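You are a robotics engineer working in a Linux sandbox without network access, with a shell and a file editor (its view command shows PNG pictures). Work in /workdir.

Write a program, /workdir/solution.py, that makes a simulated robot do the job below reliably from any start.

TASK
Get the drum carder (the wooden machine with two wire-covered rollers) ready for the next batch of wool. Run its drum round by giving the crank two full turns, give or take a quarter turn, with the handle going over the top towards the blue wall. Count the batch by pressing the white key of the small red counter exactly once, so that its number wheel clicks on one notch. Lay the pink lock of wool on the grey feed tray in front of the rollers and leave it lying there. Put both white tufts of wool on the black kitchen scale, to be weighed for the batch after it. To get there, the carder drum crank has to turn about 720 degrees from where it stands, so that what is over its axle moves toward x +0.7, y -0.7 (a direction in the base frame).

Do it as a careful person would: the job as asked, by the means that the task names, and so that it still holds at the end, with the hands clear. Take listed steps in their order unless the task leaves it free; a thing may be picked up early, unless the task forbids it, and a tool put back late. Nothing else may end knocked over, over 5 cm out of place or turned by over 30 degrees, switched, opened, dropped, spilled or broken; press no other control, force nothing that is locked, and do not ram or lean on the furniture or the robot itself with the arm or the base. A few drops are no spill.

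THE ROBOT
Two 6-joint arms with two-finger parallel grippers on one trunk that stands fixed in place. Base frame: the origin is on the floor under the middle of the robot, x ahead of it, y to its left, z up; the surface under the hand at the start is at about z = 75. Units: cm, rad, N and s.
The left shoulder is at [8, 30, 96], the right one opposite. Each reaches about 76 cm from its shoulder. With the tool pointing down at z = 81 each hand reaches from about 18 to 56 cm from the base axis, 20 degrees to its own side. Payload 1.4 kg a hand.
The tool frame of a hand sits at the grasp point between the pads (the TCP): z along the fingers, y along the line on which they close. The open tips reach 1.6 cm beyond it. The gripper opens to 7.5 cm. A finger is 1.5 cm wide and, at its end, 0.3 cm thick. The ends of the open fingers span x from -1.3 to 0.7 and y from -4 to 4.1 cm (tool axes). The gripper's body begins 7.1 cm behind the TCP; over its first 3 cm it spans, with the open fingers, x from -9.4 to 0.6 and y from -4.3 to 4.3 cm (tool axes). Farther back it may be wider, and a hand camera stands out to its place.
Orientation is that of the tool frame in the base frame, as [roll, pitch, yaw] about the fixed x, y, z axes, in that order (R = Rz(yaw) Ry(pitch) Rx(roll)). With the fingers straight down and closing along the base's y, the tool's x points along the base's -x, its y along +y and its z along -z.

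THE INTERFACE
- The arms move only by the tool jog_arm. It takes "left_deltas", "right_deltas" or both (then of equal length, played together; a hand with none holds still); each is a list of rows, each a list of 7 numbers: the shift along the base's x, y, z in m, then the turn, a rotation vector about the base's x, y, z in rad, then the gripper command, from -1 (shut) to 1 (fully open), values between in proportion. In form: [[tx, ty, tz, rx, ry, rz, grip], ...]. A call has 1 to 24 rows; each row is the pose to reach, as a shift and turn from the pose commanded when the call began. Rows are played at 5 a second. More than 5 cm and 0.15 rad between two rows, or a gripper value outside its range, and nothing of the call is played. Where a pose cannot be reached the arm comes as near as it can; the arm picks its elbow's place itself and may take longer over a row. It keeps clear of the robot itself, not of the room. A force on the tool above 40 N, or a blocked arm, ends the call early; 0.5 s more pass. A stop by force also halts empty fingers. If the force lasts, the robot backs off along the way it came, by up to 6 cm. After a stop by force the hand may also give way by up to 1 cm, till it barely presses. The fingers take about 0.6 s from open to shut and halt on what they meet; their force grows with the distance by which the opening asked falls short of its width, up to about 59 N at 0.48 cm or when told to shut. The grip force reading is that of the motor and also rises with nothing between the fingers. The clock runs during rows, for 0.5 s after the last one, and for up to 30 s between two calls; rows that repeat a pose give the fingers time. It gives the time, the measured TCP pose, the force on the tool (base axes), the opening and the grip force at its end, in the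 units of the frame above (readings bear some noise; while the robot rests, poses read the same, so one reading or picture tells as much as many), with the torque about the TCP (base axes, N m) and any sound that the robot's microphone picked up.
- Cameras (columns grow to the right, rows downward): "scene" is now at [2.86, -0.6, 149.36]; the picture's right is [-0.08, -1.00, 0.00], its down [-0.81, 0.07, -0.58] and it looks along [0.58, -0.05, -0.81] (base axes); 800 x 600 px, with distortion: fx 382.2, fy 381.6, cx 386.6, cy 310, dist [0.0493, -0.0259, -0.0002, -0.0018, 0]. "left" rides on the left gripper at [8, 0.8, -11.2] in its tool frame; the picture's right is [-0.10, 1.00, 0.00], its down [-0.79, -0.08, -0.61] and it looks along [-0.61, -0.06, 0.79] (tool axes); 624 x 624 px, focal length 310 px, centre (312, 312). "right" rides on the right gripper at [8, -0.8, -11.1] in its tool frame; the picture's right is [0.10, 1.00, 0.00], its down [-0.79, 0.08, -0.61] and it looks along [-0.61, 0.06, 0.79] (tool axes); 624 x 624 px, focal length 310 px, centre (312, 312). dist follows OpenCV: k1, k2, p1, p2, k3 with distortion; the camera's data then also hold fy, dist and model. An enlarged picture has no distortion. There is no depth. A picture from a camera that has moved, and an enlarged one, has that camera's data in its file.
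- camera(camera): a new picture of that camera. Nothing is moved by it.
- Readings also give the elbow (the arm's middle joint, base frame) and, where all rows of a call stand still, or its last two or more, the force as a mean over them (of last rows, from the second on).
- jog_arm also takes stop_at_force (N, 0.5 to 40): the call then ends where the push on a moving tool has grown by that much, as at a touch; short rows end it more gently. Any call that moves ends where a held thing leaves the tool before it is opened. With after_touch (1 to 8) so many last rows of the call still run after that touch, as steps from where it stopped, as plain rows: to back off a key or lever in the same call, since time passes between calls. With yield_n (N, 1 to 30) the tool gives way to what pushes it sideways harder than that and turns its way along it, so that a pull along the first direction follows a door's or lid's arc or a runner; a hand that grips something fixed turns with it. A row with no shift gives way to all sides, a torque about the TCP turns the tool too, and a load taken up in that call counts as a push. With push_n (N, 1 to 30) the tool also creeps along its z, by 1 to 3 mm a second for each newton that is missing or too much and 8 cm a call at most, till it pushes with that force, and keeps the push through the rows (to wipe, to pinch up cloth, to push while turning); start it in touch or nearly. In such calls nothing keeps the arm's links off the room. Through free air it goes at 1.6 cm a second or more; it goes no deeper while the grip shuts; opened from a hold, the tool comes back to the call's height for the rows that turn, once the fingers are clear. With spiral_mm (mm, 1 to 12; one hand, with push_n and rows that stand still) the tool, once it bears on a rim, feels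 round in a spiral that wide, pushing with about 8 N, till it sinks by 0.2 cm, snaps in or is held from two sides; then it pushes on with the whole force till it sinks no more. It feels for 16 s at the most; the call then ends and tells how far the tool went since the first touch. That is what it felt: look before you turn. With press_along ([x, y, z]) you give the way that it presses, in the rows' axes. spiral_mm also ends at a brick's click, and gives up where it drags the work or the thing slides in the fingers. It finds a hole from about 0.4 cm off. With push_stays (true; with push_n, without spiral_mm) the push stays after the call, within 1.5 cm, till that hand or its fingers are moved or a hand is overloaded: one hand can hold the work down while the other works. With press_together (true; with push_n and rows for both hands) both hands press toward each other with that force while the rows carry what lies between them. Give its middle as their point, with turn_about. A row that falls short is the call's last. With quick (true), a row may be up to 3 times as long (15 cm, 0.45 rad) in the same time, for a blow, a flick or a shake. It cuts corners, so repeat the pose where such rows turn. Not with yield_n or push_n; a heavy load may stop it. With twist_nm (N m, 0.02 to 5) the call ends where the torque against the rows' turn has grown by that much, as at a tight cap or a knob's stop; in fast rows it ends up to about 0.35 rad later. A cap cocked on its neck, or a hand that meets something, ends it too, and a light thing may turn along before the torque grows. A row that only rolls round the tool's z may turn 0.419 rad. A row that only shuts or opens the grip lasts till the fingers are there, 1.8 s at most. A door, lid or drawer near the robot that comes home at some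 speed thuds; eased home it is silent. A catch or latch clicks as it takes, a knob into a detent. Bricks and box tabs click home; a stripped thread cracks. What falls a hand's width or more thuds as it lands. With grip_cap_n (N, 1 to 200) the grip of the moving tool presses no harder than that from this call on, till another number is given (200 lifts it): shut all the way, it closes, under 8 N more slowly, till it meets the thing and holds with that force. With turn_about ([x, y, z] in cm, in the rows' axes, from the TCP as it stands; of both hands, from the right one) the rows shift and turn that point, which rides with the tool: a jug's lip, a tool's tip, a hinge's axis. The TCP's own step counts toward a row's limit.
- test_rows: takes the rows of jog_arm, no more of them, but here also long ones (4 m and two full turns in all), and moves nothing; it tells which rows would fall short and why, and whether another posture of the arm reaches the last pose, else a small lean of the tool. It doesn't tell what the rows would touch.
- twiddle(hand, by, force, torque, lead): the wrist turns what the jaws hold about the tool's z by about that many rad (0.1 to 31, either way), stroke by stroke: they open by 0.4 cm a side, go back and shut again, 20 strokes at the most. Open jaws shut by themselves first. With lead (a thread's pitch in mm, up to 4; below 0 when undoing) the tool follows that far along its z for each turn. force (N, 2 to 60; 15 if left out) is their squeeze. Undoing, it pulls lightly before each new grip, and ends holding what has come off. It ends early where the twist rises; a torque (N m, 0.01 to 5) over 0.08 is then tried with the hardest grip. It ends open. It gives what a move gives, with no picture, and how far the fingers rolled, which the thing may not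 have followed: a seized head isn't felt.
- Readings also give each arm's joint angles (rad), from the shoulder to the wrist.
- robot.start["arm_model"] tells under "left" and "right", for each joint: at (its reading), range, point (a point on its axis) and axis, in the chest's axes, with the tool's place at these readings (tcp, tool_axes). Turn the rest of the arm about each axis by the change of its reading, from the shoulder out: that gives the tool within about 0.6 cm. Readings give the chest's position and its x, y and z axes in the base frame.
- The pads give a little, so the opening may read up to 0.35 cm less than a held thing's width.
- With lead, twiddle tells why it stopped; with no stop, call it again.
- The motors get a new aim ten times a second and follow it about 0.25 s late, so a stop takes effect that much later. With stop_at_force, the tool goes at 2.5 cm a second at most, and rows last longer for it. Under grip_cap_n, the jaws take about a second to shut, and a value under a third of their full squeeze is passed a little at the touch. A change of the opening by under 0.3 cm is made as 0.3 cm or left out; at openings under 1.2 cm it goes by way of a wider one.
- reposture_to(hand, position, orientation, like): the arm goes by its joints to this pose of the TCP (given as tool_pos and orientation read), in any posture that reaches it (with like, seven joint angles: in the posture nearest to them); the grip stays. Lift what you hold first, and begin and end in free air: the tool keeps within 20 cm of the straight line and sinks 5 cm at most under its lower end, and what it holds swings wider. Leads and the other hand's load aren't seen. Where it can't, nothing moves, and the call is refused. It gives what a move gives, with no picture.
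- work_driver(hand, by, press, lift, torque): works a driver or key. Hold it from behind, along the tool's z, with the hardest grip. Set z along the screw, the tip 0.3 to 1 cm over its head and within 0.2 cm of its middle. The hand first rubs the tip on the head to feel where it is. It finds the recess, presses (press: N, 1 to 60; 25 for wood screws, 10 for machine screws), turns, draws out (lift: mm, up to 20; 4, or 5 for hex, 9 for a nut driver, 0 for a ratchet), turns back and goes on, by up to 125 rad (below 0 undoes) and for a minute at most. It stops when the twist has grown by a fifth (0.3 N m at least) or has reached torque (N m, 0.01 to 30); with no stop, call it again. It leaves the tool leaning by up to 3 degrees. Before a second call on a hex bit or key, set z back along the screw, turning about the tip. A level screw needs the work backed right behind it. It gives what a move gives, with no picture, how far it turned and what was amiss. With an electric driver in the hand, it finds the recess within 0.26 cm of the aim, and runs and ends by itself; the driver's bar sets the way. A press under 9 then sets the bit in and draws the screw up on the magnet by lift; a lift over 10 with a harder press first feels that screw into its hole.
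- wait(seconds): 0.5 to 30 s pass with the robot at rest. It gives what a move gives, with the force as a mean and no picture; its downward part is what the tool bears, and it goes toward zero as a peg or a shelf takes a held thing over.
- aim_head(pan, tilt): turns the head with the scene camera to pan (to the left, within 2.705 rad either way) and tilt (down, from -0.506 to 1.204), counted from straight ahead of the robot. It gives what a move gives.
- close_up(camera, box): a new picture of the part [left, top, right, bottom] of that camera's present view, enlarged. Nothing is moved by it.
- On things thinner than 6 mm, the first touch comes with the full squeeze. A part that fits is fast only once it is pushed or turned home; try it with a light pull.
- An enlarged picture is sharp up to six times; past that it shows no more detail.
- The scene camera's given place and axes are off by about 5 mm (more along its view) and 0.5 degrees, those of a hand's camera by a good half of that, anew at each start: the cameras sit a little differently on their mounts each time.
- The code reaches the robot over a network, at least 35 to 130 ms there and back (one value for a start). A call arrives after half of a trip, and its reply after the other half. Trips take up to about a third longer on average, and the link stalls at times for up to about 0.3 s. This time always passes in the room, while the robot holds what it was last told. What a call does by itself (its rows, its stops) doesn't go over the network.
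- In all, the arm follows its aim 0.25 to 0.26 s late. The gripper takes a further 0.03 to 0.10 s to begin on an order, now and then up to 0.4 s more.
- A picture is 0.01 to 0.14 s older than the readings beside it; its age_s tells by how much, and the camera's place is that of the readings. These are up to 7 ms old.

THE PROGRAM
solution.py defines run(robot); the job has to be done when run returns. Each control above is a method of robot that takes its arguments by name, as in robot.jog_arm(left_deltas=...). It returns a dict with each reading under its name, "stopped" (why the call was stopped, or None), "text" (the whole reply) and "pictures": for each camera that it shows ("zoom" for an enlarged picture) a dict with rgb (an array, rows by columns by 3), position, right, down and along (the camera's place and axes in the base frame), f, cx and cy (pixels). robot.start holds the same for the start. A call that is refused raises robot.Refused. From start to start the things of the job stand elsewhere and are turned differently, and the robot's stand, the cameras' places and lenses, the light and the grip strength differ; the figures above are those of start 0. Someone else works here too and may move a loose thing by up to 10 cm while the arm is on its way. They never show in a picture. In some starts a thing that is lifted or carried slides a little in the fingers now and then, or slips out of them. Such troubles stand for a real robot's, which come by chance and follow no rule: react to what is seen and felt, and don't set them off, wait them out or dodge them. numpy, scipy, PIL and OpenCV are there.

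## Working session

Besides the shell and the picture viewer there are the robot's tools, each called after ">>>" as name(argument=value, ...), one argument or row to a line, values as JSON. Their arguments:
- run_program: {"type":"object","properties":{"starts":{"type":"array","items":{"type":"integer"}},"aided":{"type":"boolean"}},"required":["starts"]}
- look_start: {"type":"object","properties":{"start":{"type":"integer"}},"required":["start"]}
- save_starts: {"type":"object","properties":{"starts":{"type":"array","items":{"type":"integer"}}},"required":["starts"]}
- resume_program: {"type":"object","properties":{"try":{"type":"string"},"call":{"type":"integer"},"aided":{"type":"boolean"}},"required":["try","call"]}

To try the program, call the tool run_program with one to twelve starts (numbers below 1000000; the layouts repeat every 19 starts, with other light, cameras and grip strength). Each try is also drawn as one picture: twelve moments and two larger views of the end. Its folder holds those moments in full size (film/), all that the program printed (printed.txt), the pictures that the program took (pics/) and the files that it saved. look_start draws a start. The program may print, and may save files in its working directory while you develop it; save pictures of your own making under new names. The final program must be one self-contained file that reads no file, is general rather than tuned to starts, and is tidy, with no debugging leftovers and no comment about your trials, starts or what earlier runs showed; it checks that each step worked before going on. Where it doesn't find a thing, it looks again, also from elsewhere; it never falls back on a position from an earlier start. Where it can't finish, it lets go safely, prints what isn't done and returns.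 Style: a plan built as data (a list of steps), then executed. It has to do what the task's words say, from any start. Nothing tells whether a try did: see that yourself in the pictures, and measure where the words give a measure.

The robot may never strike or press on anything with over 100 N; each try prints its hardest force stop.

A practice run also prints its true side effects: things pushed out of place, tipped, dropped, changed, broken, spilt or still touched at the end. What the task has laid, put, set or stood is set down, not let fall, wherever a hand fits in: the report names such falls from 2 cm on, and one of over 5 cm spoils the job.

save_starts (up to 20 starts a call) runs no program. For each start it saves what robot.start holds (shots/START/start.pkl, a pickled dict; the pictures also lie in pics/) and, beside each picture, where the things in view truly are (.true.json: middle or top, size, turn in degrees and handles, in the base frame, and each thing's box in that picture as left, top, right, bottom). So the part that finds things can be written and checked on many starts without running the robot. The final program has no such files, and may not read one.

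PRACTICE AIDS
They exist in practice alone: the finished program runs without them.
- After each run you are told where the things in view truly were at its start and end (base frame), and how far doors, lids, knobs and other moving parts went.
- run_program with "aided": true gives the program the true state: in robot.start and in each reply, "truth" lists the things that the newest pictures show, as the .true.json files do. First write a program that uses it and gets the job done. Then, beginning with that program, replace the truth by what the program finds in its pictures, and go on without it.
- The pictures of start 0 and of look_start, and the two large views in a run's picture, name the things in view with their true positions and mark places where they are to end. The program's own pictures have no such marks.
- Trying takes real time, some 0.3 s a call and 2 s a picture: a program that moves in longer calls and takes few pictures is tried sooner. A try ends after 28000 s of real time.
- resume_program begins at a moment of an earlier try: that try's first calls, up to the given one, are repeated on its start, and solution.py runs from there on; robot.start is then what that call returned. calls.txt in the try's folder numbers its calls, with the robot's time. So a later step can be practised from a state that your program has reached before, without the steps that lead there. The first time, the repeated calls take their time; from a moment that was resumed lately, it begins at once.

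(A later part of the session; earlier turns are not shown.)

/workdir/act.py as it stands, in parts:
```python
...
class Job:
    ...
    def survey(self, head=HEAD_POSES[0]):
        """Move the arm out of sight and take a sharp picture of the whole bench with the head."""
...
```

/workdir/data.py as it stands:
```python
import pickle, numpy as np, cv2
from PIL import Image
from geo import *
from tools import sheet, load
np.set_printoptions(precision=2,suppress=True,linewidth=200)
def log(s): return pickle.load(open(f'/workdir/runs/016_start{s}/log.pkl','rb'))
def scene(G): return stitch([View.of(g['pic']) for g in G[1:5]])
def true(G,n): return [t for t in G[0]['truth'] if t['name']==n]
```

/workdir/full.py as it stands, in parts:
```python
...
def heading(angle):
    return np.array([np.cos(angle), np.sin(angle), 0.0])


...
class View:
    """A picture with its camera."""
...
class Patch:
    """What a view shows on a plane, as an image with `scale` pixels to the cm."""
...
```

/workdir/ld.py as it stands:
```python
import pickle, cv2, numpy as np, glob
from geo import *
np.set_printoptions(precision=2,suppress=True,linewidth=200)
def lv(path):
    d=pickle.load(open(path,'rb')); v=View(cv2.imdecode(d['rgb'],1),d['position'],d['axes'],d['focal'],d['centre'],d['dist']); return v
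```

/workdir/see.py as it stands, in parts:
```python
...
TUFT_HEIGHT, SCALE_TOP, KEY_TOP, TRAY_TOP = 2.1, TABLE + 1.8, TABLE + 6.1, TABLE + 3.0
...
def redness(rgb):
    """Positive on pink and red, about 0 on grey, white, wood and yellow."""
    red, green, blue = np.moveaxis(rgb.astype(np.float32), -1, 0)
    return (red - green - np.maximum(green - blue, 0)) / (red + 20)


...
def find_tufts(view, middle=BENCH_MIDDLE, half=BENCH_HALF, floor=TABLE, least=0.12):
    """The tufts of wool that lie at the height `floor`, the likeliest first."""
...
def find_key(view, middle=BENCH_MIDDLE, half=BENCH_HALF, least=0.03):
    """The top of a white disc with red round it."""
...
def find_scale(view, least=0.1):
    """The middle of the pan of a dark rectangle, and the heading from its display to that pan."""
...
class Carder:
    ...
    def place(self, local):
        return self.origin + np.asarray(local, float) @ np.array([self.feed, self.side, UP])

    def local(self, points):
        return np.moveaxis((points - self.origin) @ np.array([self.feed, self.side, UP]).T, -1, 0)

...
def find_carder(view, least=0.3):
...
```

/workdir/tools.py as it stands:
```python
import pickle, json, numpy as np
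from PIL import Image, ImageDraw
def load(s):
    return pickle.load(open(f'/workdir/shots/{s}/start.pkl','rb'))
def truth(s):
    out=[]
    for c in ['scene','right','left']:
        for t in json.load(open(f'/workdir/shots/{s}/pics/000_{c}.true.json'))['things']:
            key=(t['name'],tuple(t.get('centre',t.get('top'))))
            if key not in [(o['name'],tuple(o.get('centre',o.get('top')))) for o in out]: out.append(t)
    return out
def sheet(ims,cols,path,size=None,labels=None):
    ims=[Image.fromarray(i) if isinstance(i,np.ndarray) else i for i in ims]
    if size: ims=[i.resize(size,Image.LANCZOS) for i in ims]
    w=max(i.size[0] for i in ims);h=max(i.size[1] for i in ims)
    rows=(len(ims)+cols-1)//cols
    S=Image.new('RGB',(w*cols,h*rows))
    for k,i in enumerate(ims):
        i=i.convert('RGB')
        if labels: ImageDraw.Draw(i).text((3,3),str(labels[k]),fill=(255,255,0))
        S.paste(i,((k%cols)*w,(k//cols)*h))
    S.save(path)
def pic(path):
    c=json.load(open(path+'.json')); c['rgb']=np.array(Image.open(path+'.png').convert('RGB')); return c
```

View /workdir/o.png

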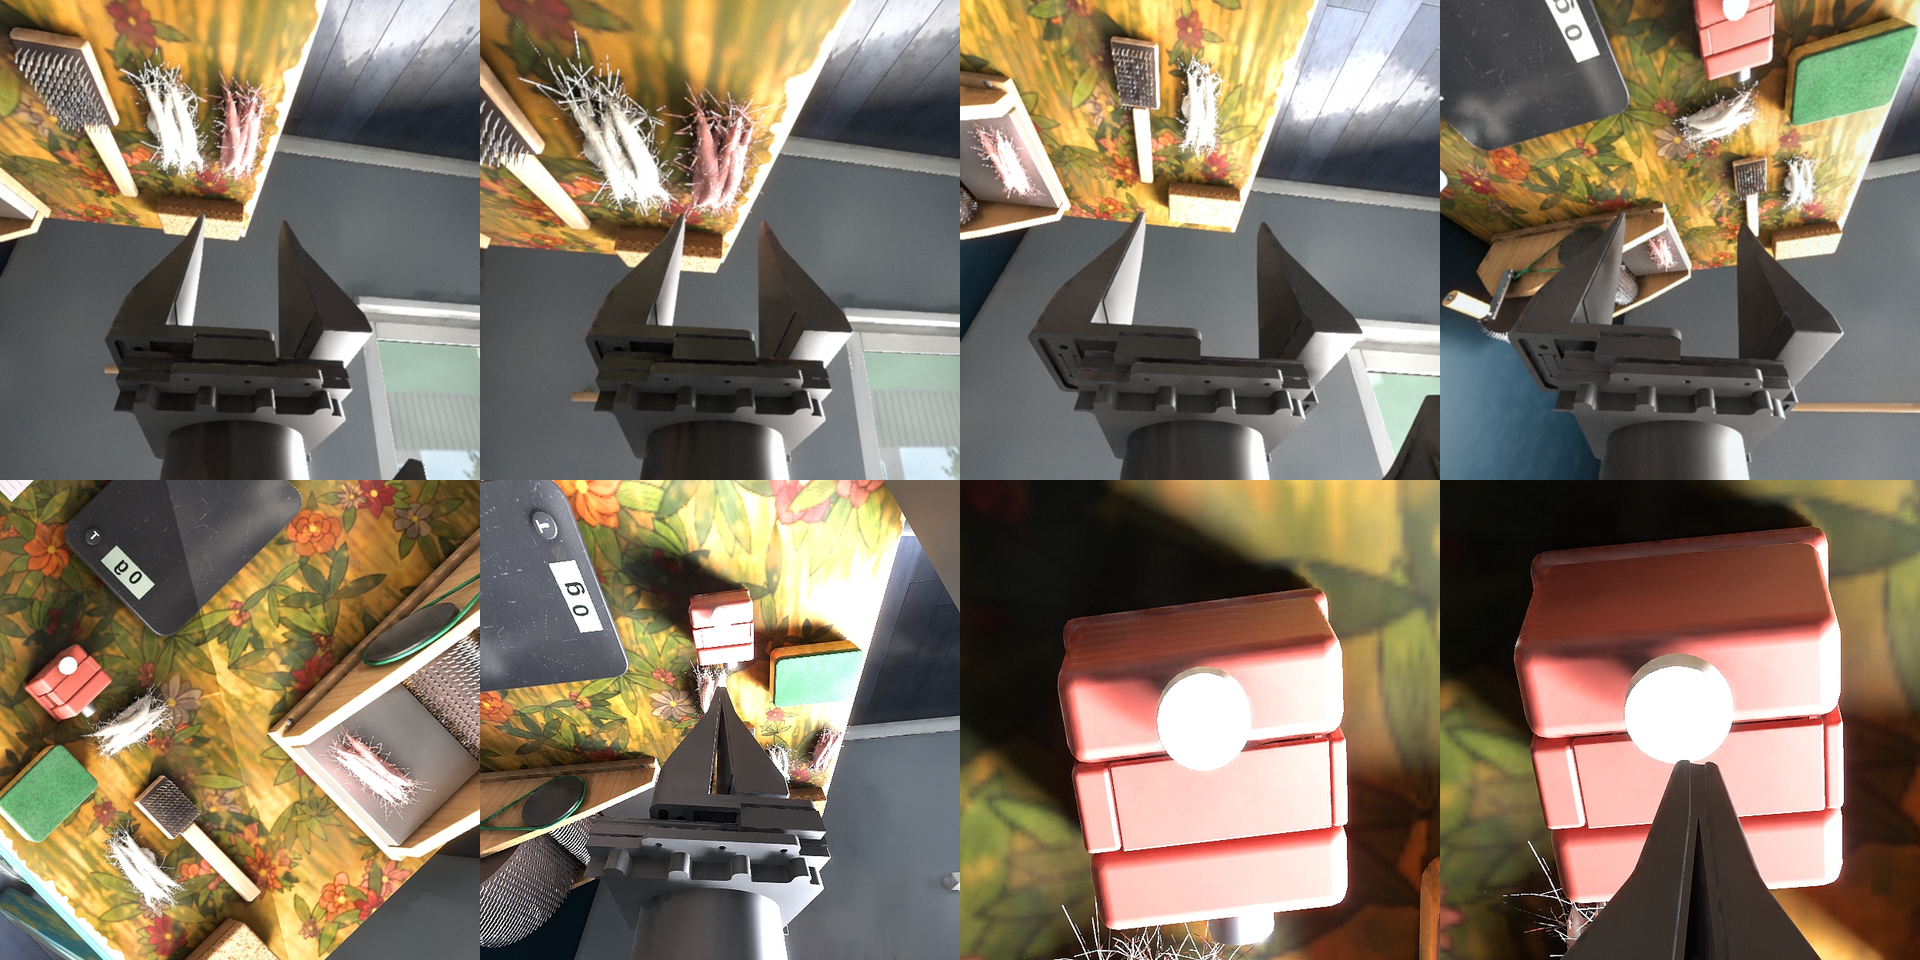

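```bash
cd /workdir && cat > e7.py <<'E'
from ld import *
from see import *
import data,pickle,os
from multiprocessing import Pool
cv2.setNumThreads(1)
def work(f):
    v=data.scene(data.log(f)) if isinstance(f,int) else lv(f)
    c=find_carder(v)[0] if not isinstance(f,int) else None
    out=[]
    T=find_tufts(v,least=0.04)
    if c is not None: T=[t for t in T if c.local(t.middle)[0]<-26 or abs(c.local(t.middle)[1])>9]+find_tufts(v,c.place([-20,0,0]),14,TRAY_TOP)
    for t in T:
        p=Patch(v,t.middle,(7,4),14,heading(t.yaw),heading(t.yaw+np.pi/2))
        out.append((f,t.middle,t.score,t.pinkness,p.rgb))
    k=find_key(v,least=0); sc=find_scale(v,least=0)
    return out,(f,k,sc)
if __name__=='__main__':
    F=list(range(1,13))
    for d in sorted(glob.glob('runs/021*')):
        L=sorted(glob.glob(d+'/*survey.pkl')); F+=[L[0],L[-2],L[-1]]
    R=Pool(2).map(work,F)
    pickle.dump(R,open('e7.pkl','wb'))
    for o,(f,k,sc) in R: print(f,k[0],'%.3f'%k[1],sc[0],round(np.degrees(sc[1])),'%.2f'%sc[2],' '.join('%.2f/%.2f'%(x[2],x[3]) for x in o))
E
time python e7.py
```

```text
1 [ 29.88 -15.38  81.1 ] 0.236 [ 45.12 -33.9   76.8 ] 316 0.39 0.90/-0.01 0.82/0.02 0.70/0.27
2 [ 29.38 -15.62  81.1 ] 0.171 [ 44.78 -34.24  76.8 ] 316 0.43 0.73/0.00 0.61/0.18 0.59/0.00
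3 [ 29.12 -15.75  81.1 ] 0.152 [ 44.12 -34.24  76.8 ] 316 0.41 0.77/0.00 0.74/0.01 0.41/0.21
4 [ 28.75 -15.    81.1 ] 0.167 [ 43.78 -33.24  76.8 ] 316 0.42 0.82/0.02 0.74/0.00 0.68/0.19
5 [ 28.75 -15.88  81.1 ] 0.128 [ 43.78 -34.24  76.8 ] 316 0.41 0.83/-0.01 0.69/0.00 0.29/0.21
6 [ 29.38 -15.    81.1 ] 0.228 [ 44.45 -33.24  76.8 ] 316 0.40 0.93/-0.00 0.77/0.02 0.49/0.22 0.04/0.09
7 [ 29.62 -22.38  81.1 ] 0.170 [ 45.12 -40.57  76.8 ] 316 0.43 0.73/0.00 0.71/0.01 0.46/0.17
8 [ 28.88 -15.38  81.1 ] 0.130 [ 44.12 -33.9   76.8 ] 316 0.29 0.75/0.02 0.69/0.02 0.50/0.16
9 [ 30.25 -15.12  81.1 ] 0.135 [ 45.45 -33.57  76.8 ] 316 0.40 0.59/0.02 0.54/0.00 0.39/0.13 0.05/0.04
10 [ 29.75 -15.    81.1 ] 0.221 [ 44.78 -33.57  76.8 ] 316 0.41 0.91/0.00 0.62/0.26 0.53/0.05 0.06/0.03
11 [ 29.62 -14.38  81.1 ] 0.179 [ 45.12 -32.57  76.8 ] 316 0.41 0.74/0.00 0.70/0.02 0.59/0.23 0.05/0.07 0.04/0.15 0.04/0.43
12 [ 24.88 -25.62  81.1 ] 0.115 [ 40.12 -44.24  76.8 ] 316 0.42 0.79/0.04 0.59/0.03 0.29/0.12
runs/021_start12/v01_survey.pkl [ 24.88 -25.62  81.1 ] 0.121 [ 40.12 -44.24  76.8 ] 316 0.42 0.79/0.04 0.58/0.03 0.28/0.13
runs/021_start12/v18_survey.pkl [ 24.88 -25.62  81.1 ] 0.118 [ 37.38 -41.6   76.8 ] 136 0.42 0.52/0.03 0.50/0.03 0.13/0.13
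runs/021_start12/v22_survey.pkl [ 24.88 -25.62  81.1 ] 0.121 [ 37.38 -41.6   76.8 ] 136 0.41 0.56/0.03 0.50/0.03 0.10/0.00 0.13/0.13
runs/021_start20/v01_survey.pkl [ 30.12 -15.25  81.1 ] 0.173 [ 45.78 -33.9   76.8 ] 316 0.42 0.78/0.00 0.75/0.00 0.61/0.13
runs/021_start20/v32_survey.pkl [ 30.12 -15.38  81.1 ] 0.173 [ 45.78 -33.9   76.8 ] 316 0.42 0.61/0.00 0.59/0.00 0.27/0.09
runs/021_start20/v36_survey.pkl [ 30.12 -15.38  81.1 ] 0.174 [ 43.05 -31.26  76.8 ] 136 0.41 0.58/0.00 0.51/0.00 0.27/0.09
runs/021_start21/v01_survey.pkl [ 29.25 -14.88  81.1 ] 0.151 [ 44.45 -33.24  76.8 ] 316 0.42 0.72/0.00 0.71/0.01 0.61/0.16 0.10/0.36
runs/021_start21/v20_survey.pkl [ 29.25 -14.88  81.1 ] 0.149 [ 44.45 -33.24  76.8 ] 316 0.42 0.59/0.00 0.52/0.00 0.28/0.14
runs/021_start21/v24_survey.pkl [ 29.25 -14.88  81.1 ] 0.149 [ 41.72 -30.6   76.8 ] 136 0.42 0.68/0.00 0.45/0.01 0.24/0.14
runs/021_start22/v01_survey.pkl [ 29.  -14.5  81.1] 0.126 [ 43.78 -32.9   76.8 ] 316 0.39 0.82/-0.01 0.66/0.00 0.45/0.22 0.05/0.07
runs/021_start22/v27_survey.pkl [ 29.  -14.5  81.1] 0.130 [ 41.05 -30.26  76.8 ] 136 0.38 0.72/-0.01 0.64/-0.01 0.05/0.09 0.37/0.24
runs/021_start22/v31_survey.pkl [ 29.  -14.5  81.1] 0.132 [ 43.78 -32.9   76.8 ] 316 0.38 0.72/-0.01 0.65/-0.00 0.15/-0.03 0.37/0.24
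runs/021_start4/v01_survey.pkl [ 28.75 -15.    81.1 ] 0.174 [ 43.78 -33.24  76.8 ] 316 0.42 0.81/0.02 0.74/0.00 0.69/0.16
runs/021_start4/v20_survey.pkl [ 28.62 -15.    81.1 ] 0.170 [ 41.05 -30.6   76.8 ] 136 0.42 0.67/0.00 0.58/0.00 0.39/0.13
runs/021_start4/v24_survey.pkl [ 28.62 -15.    81.1 ] 0.180 [ 41.05 -30.6   76.8 ] 136 0.41 0.58/0.00 0.53/0.00 0.38/0.14
runs/021_start7/v01_survey.pkl [ 29.62 -22.38  81.1 ] 0.171 [ 45.12 -40.57  76.8 ] 316 0.43 0.70/0.00 0.69/0.01 0.46/0.17
runs/021_start7/v18_survey.pkl [ 29.62 -22.38  81.1 ] 0.169 [ 42.38 -37.93  76.8 ] 136 0.43 0.55/0.00 0.39/0.00 0.21/0.14
runs/021_start7/v22_survey.pkl [ 29.62 -22.38  81.1 ] 0.171 [ 42.38 -37.93  76.8 ] 136 0.43 0.60/0.00 0.39/0.00 0.07/-0.08 0.20/0.14
real	1m7.165s
user	2m10.374s
sys	0m1.494s
```

```bash
cd /workdir && cat > e8.py <<'E'
from ld import *
from tools import sheet
R=pickle.load(open('e7.pkl','rb'))
L=[x for o,_ in R for x in o]
L=[x for x in L if x[2]<0.42]
L.sort(key=lambda x:-x[2])
sheet([x[4] for x in L],7,'o.png',(274,156),['%.2f p%.2f'%(x[2],x[3]) for x in L])
E
python e8.py
```

```text
(no output)
```

View /workdir/o.png

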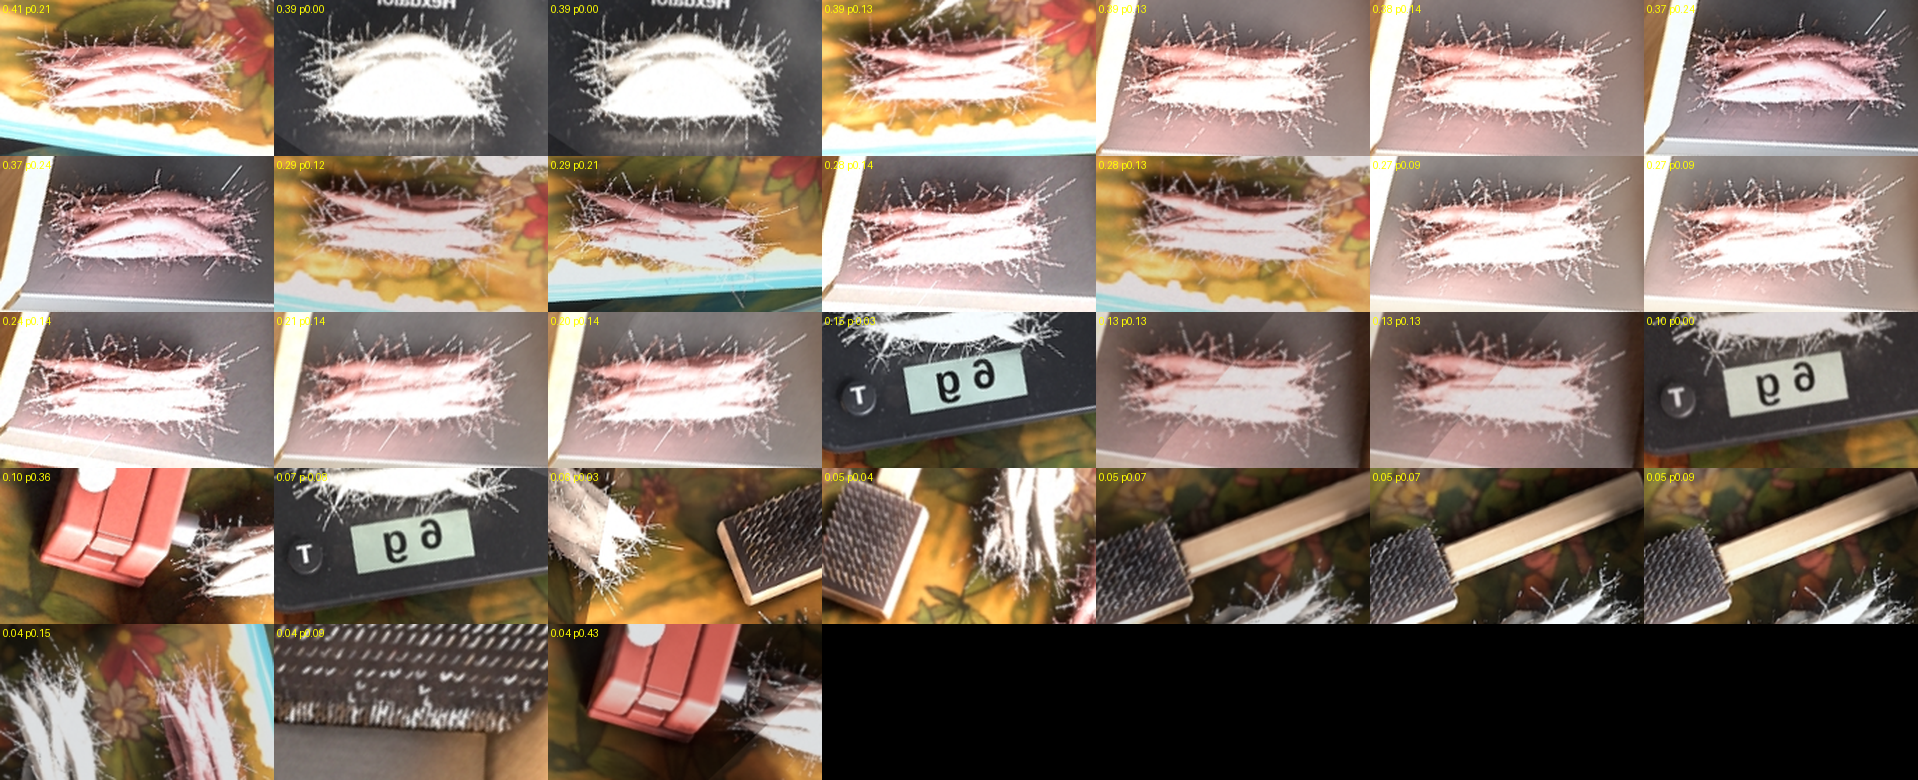

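```bash
cd /workdir && cat > e9.py <<'E'
from ld import *
from see import *
R=pickle.load(open('e7.pkl','rb'))
L=[x for o,_ in R for x in o if x[2]>.16 or (x[2]>.12 and x[3]>.1)]
y,x=np.mgrid[:112,:196]/14.; rad=np.hypot((x-7)/4.6,(y-4)/2.1)
def meas(rgb,r,q,k):
    f=rgb.astype(float); m=(rad<r)&(f[...,2]>k*f[...,0])
    return np.percentile(redness(rgb)[m],q)
for r in(.6,.75):
  for q in(80,90,95):
    for k in(0,.5,.6):
        v=np.array([meas(x[4],r,q,k) for x in L]); p=np.array([x[3]>.07 for x in L])
        print(r,q,k,'pink',np.sort(v[p])[:4],'white',np.sort(v[~p])[-4:])
E
python e9.py; cat > e10.py <<'E'
from ld import *
from see import *
for d in sorted(glob.glob('runs/021*')):
    L=sorted(glob.glob(d+'/*survey.pkl')); c=None
    for f in (L[0],L[-1]):
        v=lv(f); c=c or find_carder(v)[0]
        o=[]
        for ch in(2,0):
            w=View(v.rgb[...,[0,1,ch]].copy(),v.position,v.axes,v.focal,v.centre)
            T=[t for t in find_tufts(w,c.place([-20,0,0]),14,TRAY_TOP,0.005) if -25.4<c.local(t.middle)[0]<-13 and abs(c.local(t.middle)[1])<7.6]
            o.append([(c.local(t.middle)[:2].round(1).tolist(),round(float(t.score),2)) for t in T])
        print(f[5:],*o)
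E
python e10.py
```

```text
0.6 80 0 pink [0.05 0.06 0.07 0.09] white [0.03 0.03 0.03 0.04]
0.6 80 0.5 pink [0.05 0.06 0.07 0.07] white [0.03 0.03 0.03 0.04]
0.6 80 0.6 pink [0.05 0.05 0.06 0.07] white [0.03 0.03 0.03 0.04]
0.6 90 0 pink [0.1  0.11 0.14 0.14] white [0.04 0.04 0.05 0.05]
0.6 90 0.5 pink [0.1  0.11 0.14 0.14] white [0.04 0.04 0.05 0.05]
0.6 90 0.6 pink [0.1  0.11 0.12 0.14] white [0.04 0.04 0.04 0.05]
0.6 95 0 pink [0.16 0.17 0.17 0.17] white [0.05 0.05 0.07 0.07]
0.6 95 0.5 pink [0.16 0.17 0.17 0.17] white [0.05 0.05 0.07 0.07]
0.6 95 0.6 pink [0.16 0.17 0.17 0.17] white [0.05 0.05 0.06 0.07]
0.75 80 0 pink [0.09 0.09 0.12 0.13] white [0.03 0.04 0.04 0.05]
0.75 80 0.5 pink [0.08 0.08 0.11 0.12] white [0.03 0.04 0.04 0.05]
0.75 80 0.6 pink [0.07 0.07 0.07 0.1 ] white [0.03 0.04 0.04 0.05]
0.75 90 0 pink [0.18 0.18 0.19 0.19] white [0.05 0.05 0.06 0.07]
0.75 90 0.5 pink [0.17 0.18 0.18 0.19] white [0.05 0.05 0.06 0.07]
0.75 90 0.6 pink [0.13 0.15 0.16 0.16] white [0.05 0.05 0.06 0.06]
0.75 95 0 pink [0.23 0.24 0.24 0.25] white [0.07 0.07 0.08 0.11]
0.75 95 0.5 pink [0.22 0.23 0.23 0.24] white [0.07 0.07 0.08 0.11]
0.75 95 0.6 pink [0.17 0.19 0.21 0.21] white [0.07 0.07 0.07 0.11]
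021_start12/v01_survey.pkl [] []
021_start12/v22_survey.pkl [([-21.8, -0.1], 0.13), ([-16.1, -0.1], 0.01)] [([-21.8, -0.1], 0.04)]
021_start20/v01_survey.pkl [] []
021_start20/v36_survey.pkl [([-22.5, 0.6], 0.27)] [([-22.3, 0.7], 0.07)]
021_start21/v01_survey.pkl [] []
021_start21/v24_survey.pkl [([-22.7, 1.5], 0.26)] [([-22.7, 1.5], 0.08)]
021_start22/v01_survey.pkl [] []
021_start22/v31_survey.pkl [([-22.3, 1.9], 0.39), ([-16.7, 4.1], 0.03), ([-17.7, -2.1], 0.01)] [([-22.3, 1.2], 0.32), ([-17.1, 4.1], 0.01)]
021_start4/v01_survey.pkl [] []
021_start4/v24_survey.pkl [([-21.6, 1.1], 0.38), ([-17.5, 4.1], 0.01)] [([-21.6, 1.1], 0.14)]
021_start7/v01_survey.pkl [] []
021_start7/v22_survey.pkl [([-22.1, 1.3], 0.21), ([-17.3, 1.8], 0.01)] [([-21.9, 1.5], 0.07)]
```

```bash
cd /workdir && cp solution.py full.py && python -c "
from ld import *
print(lv('runs/021_start22/v07_key.pkl').rgb.shape, lv('runs/021_start22/v07_key.pkl').focal)" && for s in 4 21; do grep -B6 -A3 "STOP stopped in row 3" runs/021_start$s/trace.txt | cut -c1-150; done; cat > solution.py <<'E'
def run(robot):
    def look(tag):
        r=robot.camera(camera='right')
        print(tag,[t['centre'] for t in r['truth'] if 'wool' in t['name']])
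    look('before')
    for i in range(4):
        r=robot.jog_arm(right_deltas=[[0,0,0,0,0,0,[-.1,-.3,-.5,-1][i]]]*2,grip_cap_n=12); look(r['right_gripper_width'])
E
```

```text
(624, 624, 3) [1380.8 1380.8]
206>201 [195] H d0.2 n-0.5 w-0.1 f4.2 g2.00
219>214 [208] H d-0.1 n-0.5 w-0.1 f4.5 g2.00
232>227 [222] H d-0.5 n-0.4 w-0.1 f4.8 g2.00
245>239 [236] H d-0.8 n-0.4 w-0.0 f5.2 g2.00
creep [-0.1  0.1 -0.1] 115.0
257>245 [243] C d-0.4 n0.3 w-0.2 f4.9 g2.53
STOP stopped in row 3 (right hand): the arm was blocked (hand on something outside); the comman [ 62.  -25.9  82.3] [0.1, -0.1, -1.2]
263>239 [247] C d-1.2 n0.2 w-0.2 f6.4 g2.51
TROUBLE turn the crank two full turns stopped in row 3 (right hand): the arm was blocked (hand on something outside); the commanded pose is now the me
calib [ 0.7 -0.2  0.4] [ 1.  3. -4.  9.  2. -5.]
369>366 [366] H d0.0 n0.1 w-0.6 f3.3 g2.00
384>381 [382] H d0.3 n0.1 w-0.7 f3.5 g2.00
creep [0.  0.  0.1] 89.0
399>399 [398] H d0.4 n0.3 w0.0 f3.5 g1.97
417>416 [416] H d0.8 n0.3 w-0.1 f3.5 g1.97
434>420 [422] C d1.0 n-0.3 w-0.4 f3.7 g2.60
STOP stopped in row 3 (right hand): the arm was blocked (hand on something outside); the comman [ 72.9 -35.5  89.2] [0.5, 0.3, -0.2]
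438>416 [425] C d1.5 n-0.3 w-0.5 f5.1 g2.58
TROUBLE turn the crank two full turns stopped in row 3 (right hand): the arm was blocked (hand on something outside); the commanded pose is now the me
calib [ 0.1 -0.3 -0. ] [ 1. -5.  7. -7.  0.  3.]
```

>>> resume_program(
  try="017_start4",
  call=155,
  aided=true,
)

```text
start 4: the program ran to its end; ended at 159 s after 9 calls; force stops 0; side effects: none; picture: runs/022_start4/film.png
truly, at the start (base frame, cm): carder drum crank middle [79.5, -20.2, 85.8], turned to 0.0 degrees (shut 0.0, open 360.0); counter key middle [29.8, -15.4, 80.7], slid to -0.0 (shut 0.0, open 0.5); lock of wool middle [36.4, 10.3, 76.0], turned -135.0 degrees; feed tray of the carder top [63.8, -4.4, 78.0], turned -135.0 degrees; lock of wool middle [40.5, 4.3, 76.0], turned 49.0 degrees; kitchen scale pan top [45.1, -33.8, 76.8], turned -135.0 degrees; wisp of wool middle [38.0, -9.1, 76.1], turned -47.0 degrees; number wheel middle [31.1, -13.6, 77.7], turned to -0.0 degrees (shut 0.0, open 360.0); row counter middle [31.1, -14.1, 77.5], turned -135.0 degrees; kitchen scale tare button middle [33.9, -30.3, 76.9], slid to -0.0 (shut 0.0, open 0.2); sponge middle [29.0, -2.1, 76.6]; kitchen scale middle [43.8, -32.5, 75.9], turned -135.0 degrees; sanding block middle [48.8, 17.7, 76.5], turned -45.0 degrees; index card middle [23.7, -42.1, 75.0], turned -135.0 degrees; wire drum brush middle [47.0, 3.2, 76.1], turned -135.0 degrees; ink pad middle [34.6, -51.6, 75.8], turned -135.0 degrees
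truly, at the end (base frame, cm): carder drum crank middle [79.5, -20.2, 85.8], turned to 716.0 degrees (shut 0.0, open 360.0); lock of wool middle [32.5, 7.6, 76.0], turned -135.0 degrees; feed tray of the carder top [63.8, -4.4, 78.0], turned -135.0 degrees; lock of wool middle [40.5, 4.3, 76.0], turned 49.0 degrees; kitchen scale pan top [45.1, -33.8, 76.8], turned -135.0 degrees; wisp of wool middle [38.0, -9.1, 76.1], turned -47.0 degrees; wire drum brush middle [47.0, 3.2, 76.1], turned -135.0 degrees; sanding block middle [48.8, 17.7, 76.5], turned -45.0 degrees; sponge middle [29.0, -2.1, 76.6]; row counter middle [31.1, -14.1, 77.5], turned -135.0 degrees; top notions cabinet drawer middle [43.7, -2.7, 53.7], slid to 0.0 (shut 0.0, open 31.5); second notions cabinet drawer middle [43.7, -2.7, 44.1], slid to 0.0 (shut 0.0, open 31.5); carder feed roller middle [70.8, -12.5, 81.6], turned to 143.2 degrees (shut 0.0, open 360.0); kitchen scale middle [43.8, -32.5, 75.9], turned -135.0 degrees
truly, parts that move: carder drum crank turns from 0 (shut) to 360 (open) degrees: 0 at the start, 0 to 716 on the way, 716 at the end; counter key slides from 0 (shut) to 5 (open) mm: -0 at the start, -0 to 5 on the way, -0 at the end; number wheel turns from 0 (shut) to 360 (open) degrees: -0 at the start, -0 to 35.7 on the way, 35.7 at the end; kitchen scale tare button slides from 0 (shut) to 2 (open) mm: -0 at the start, -0 to -0 on the way, -0 at the end; winder crank turns from 0 (shut) to 360 (open) degrees: 0 at the start, 0 to 0 on the way, 0 at the end; carder feed roller turns from 0 (shut) to 360 (open) degrees: 0 at the start, 0 to 143.2 on the way, 143.2 at the end; top notions cabinet drawer slides from 0 (shut) to 315 (open) mm: 0 at the start, 0 to 0 on the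 way, 0 at the end; second notions cabinet drawer slides from 0 (shut) to 315 (open) mm: 0 at the start, 0 to 0 on the way, 0 at the end
before [[32.5, 7.6, 76.0], [40.5, 4.3, 76.0], [38.0, -9.1, 76.1]]
3.54 [[32.5, 7.6, 76.0], [40.5, 4.3, 76.0], [38.0, -9.1, 76.1]]
2.69 [[32.5, 7.6, 76.0], [40.5, 4.3, 76.0], [38.0, -9.1, 76.1]]
1.98 [[32.5, 7.6, 76.0], [40.5, 4.3, 76.0], [38.0, -9.1, 76.1]]
0.0 [[32.5, 7.6, 76.0], [40.5, 4.3, 76.0], [38.0, -9.1, 76.1]]
```

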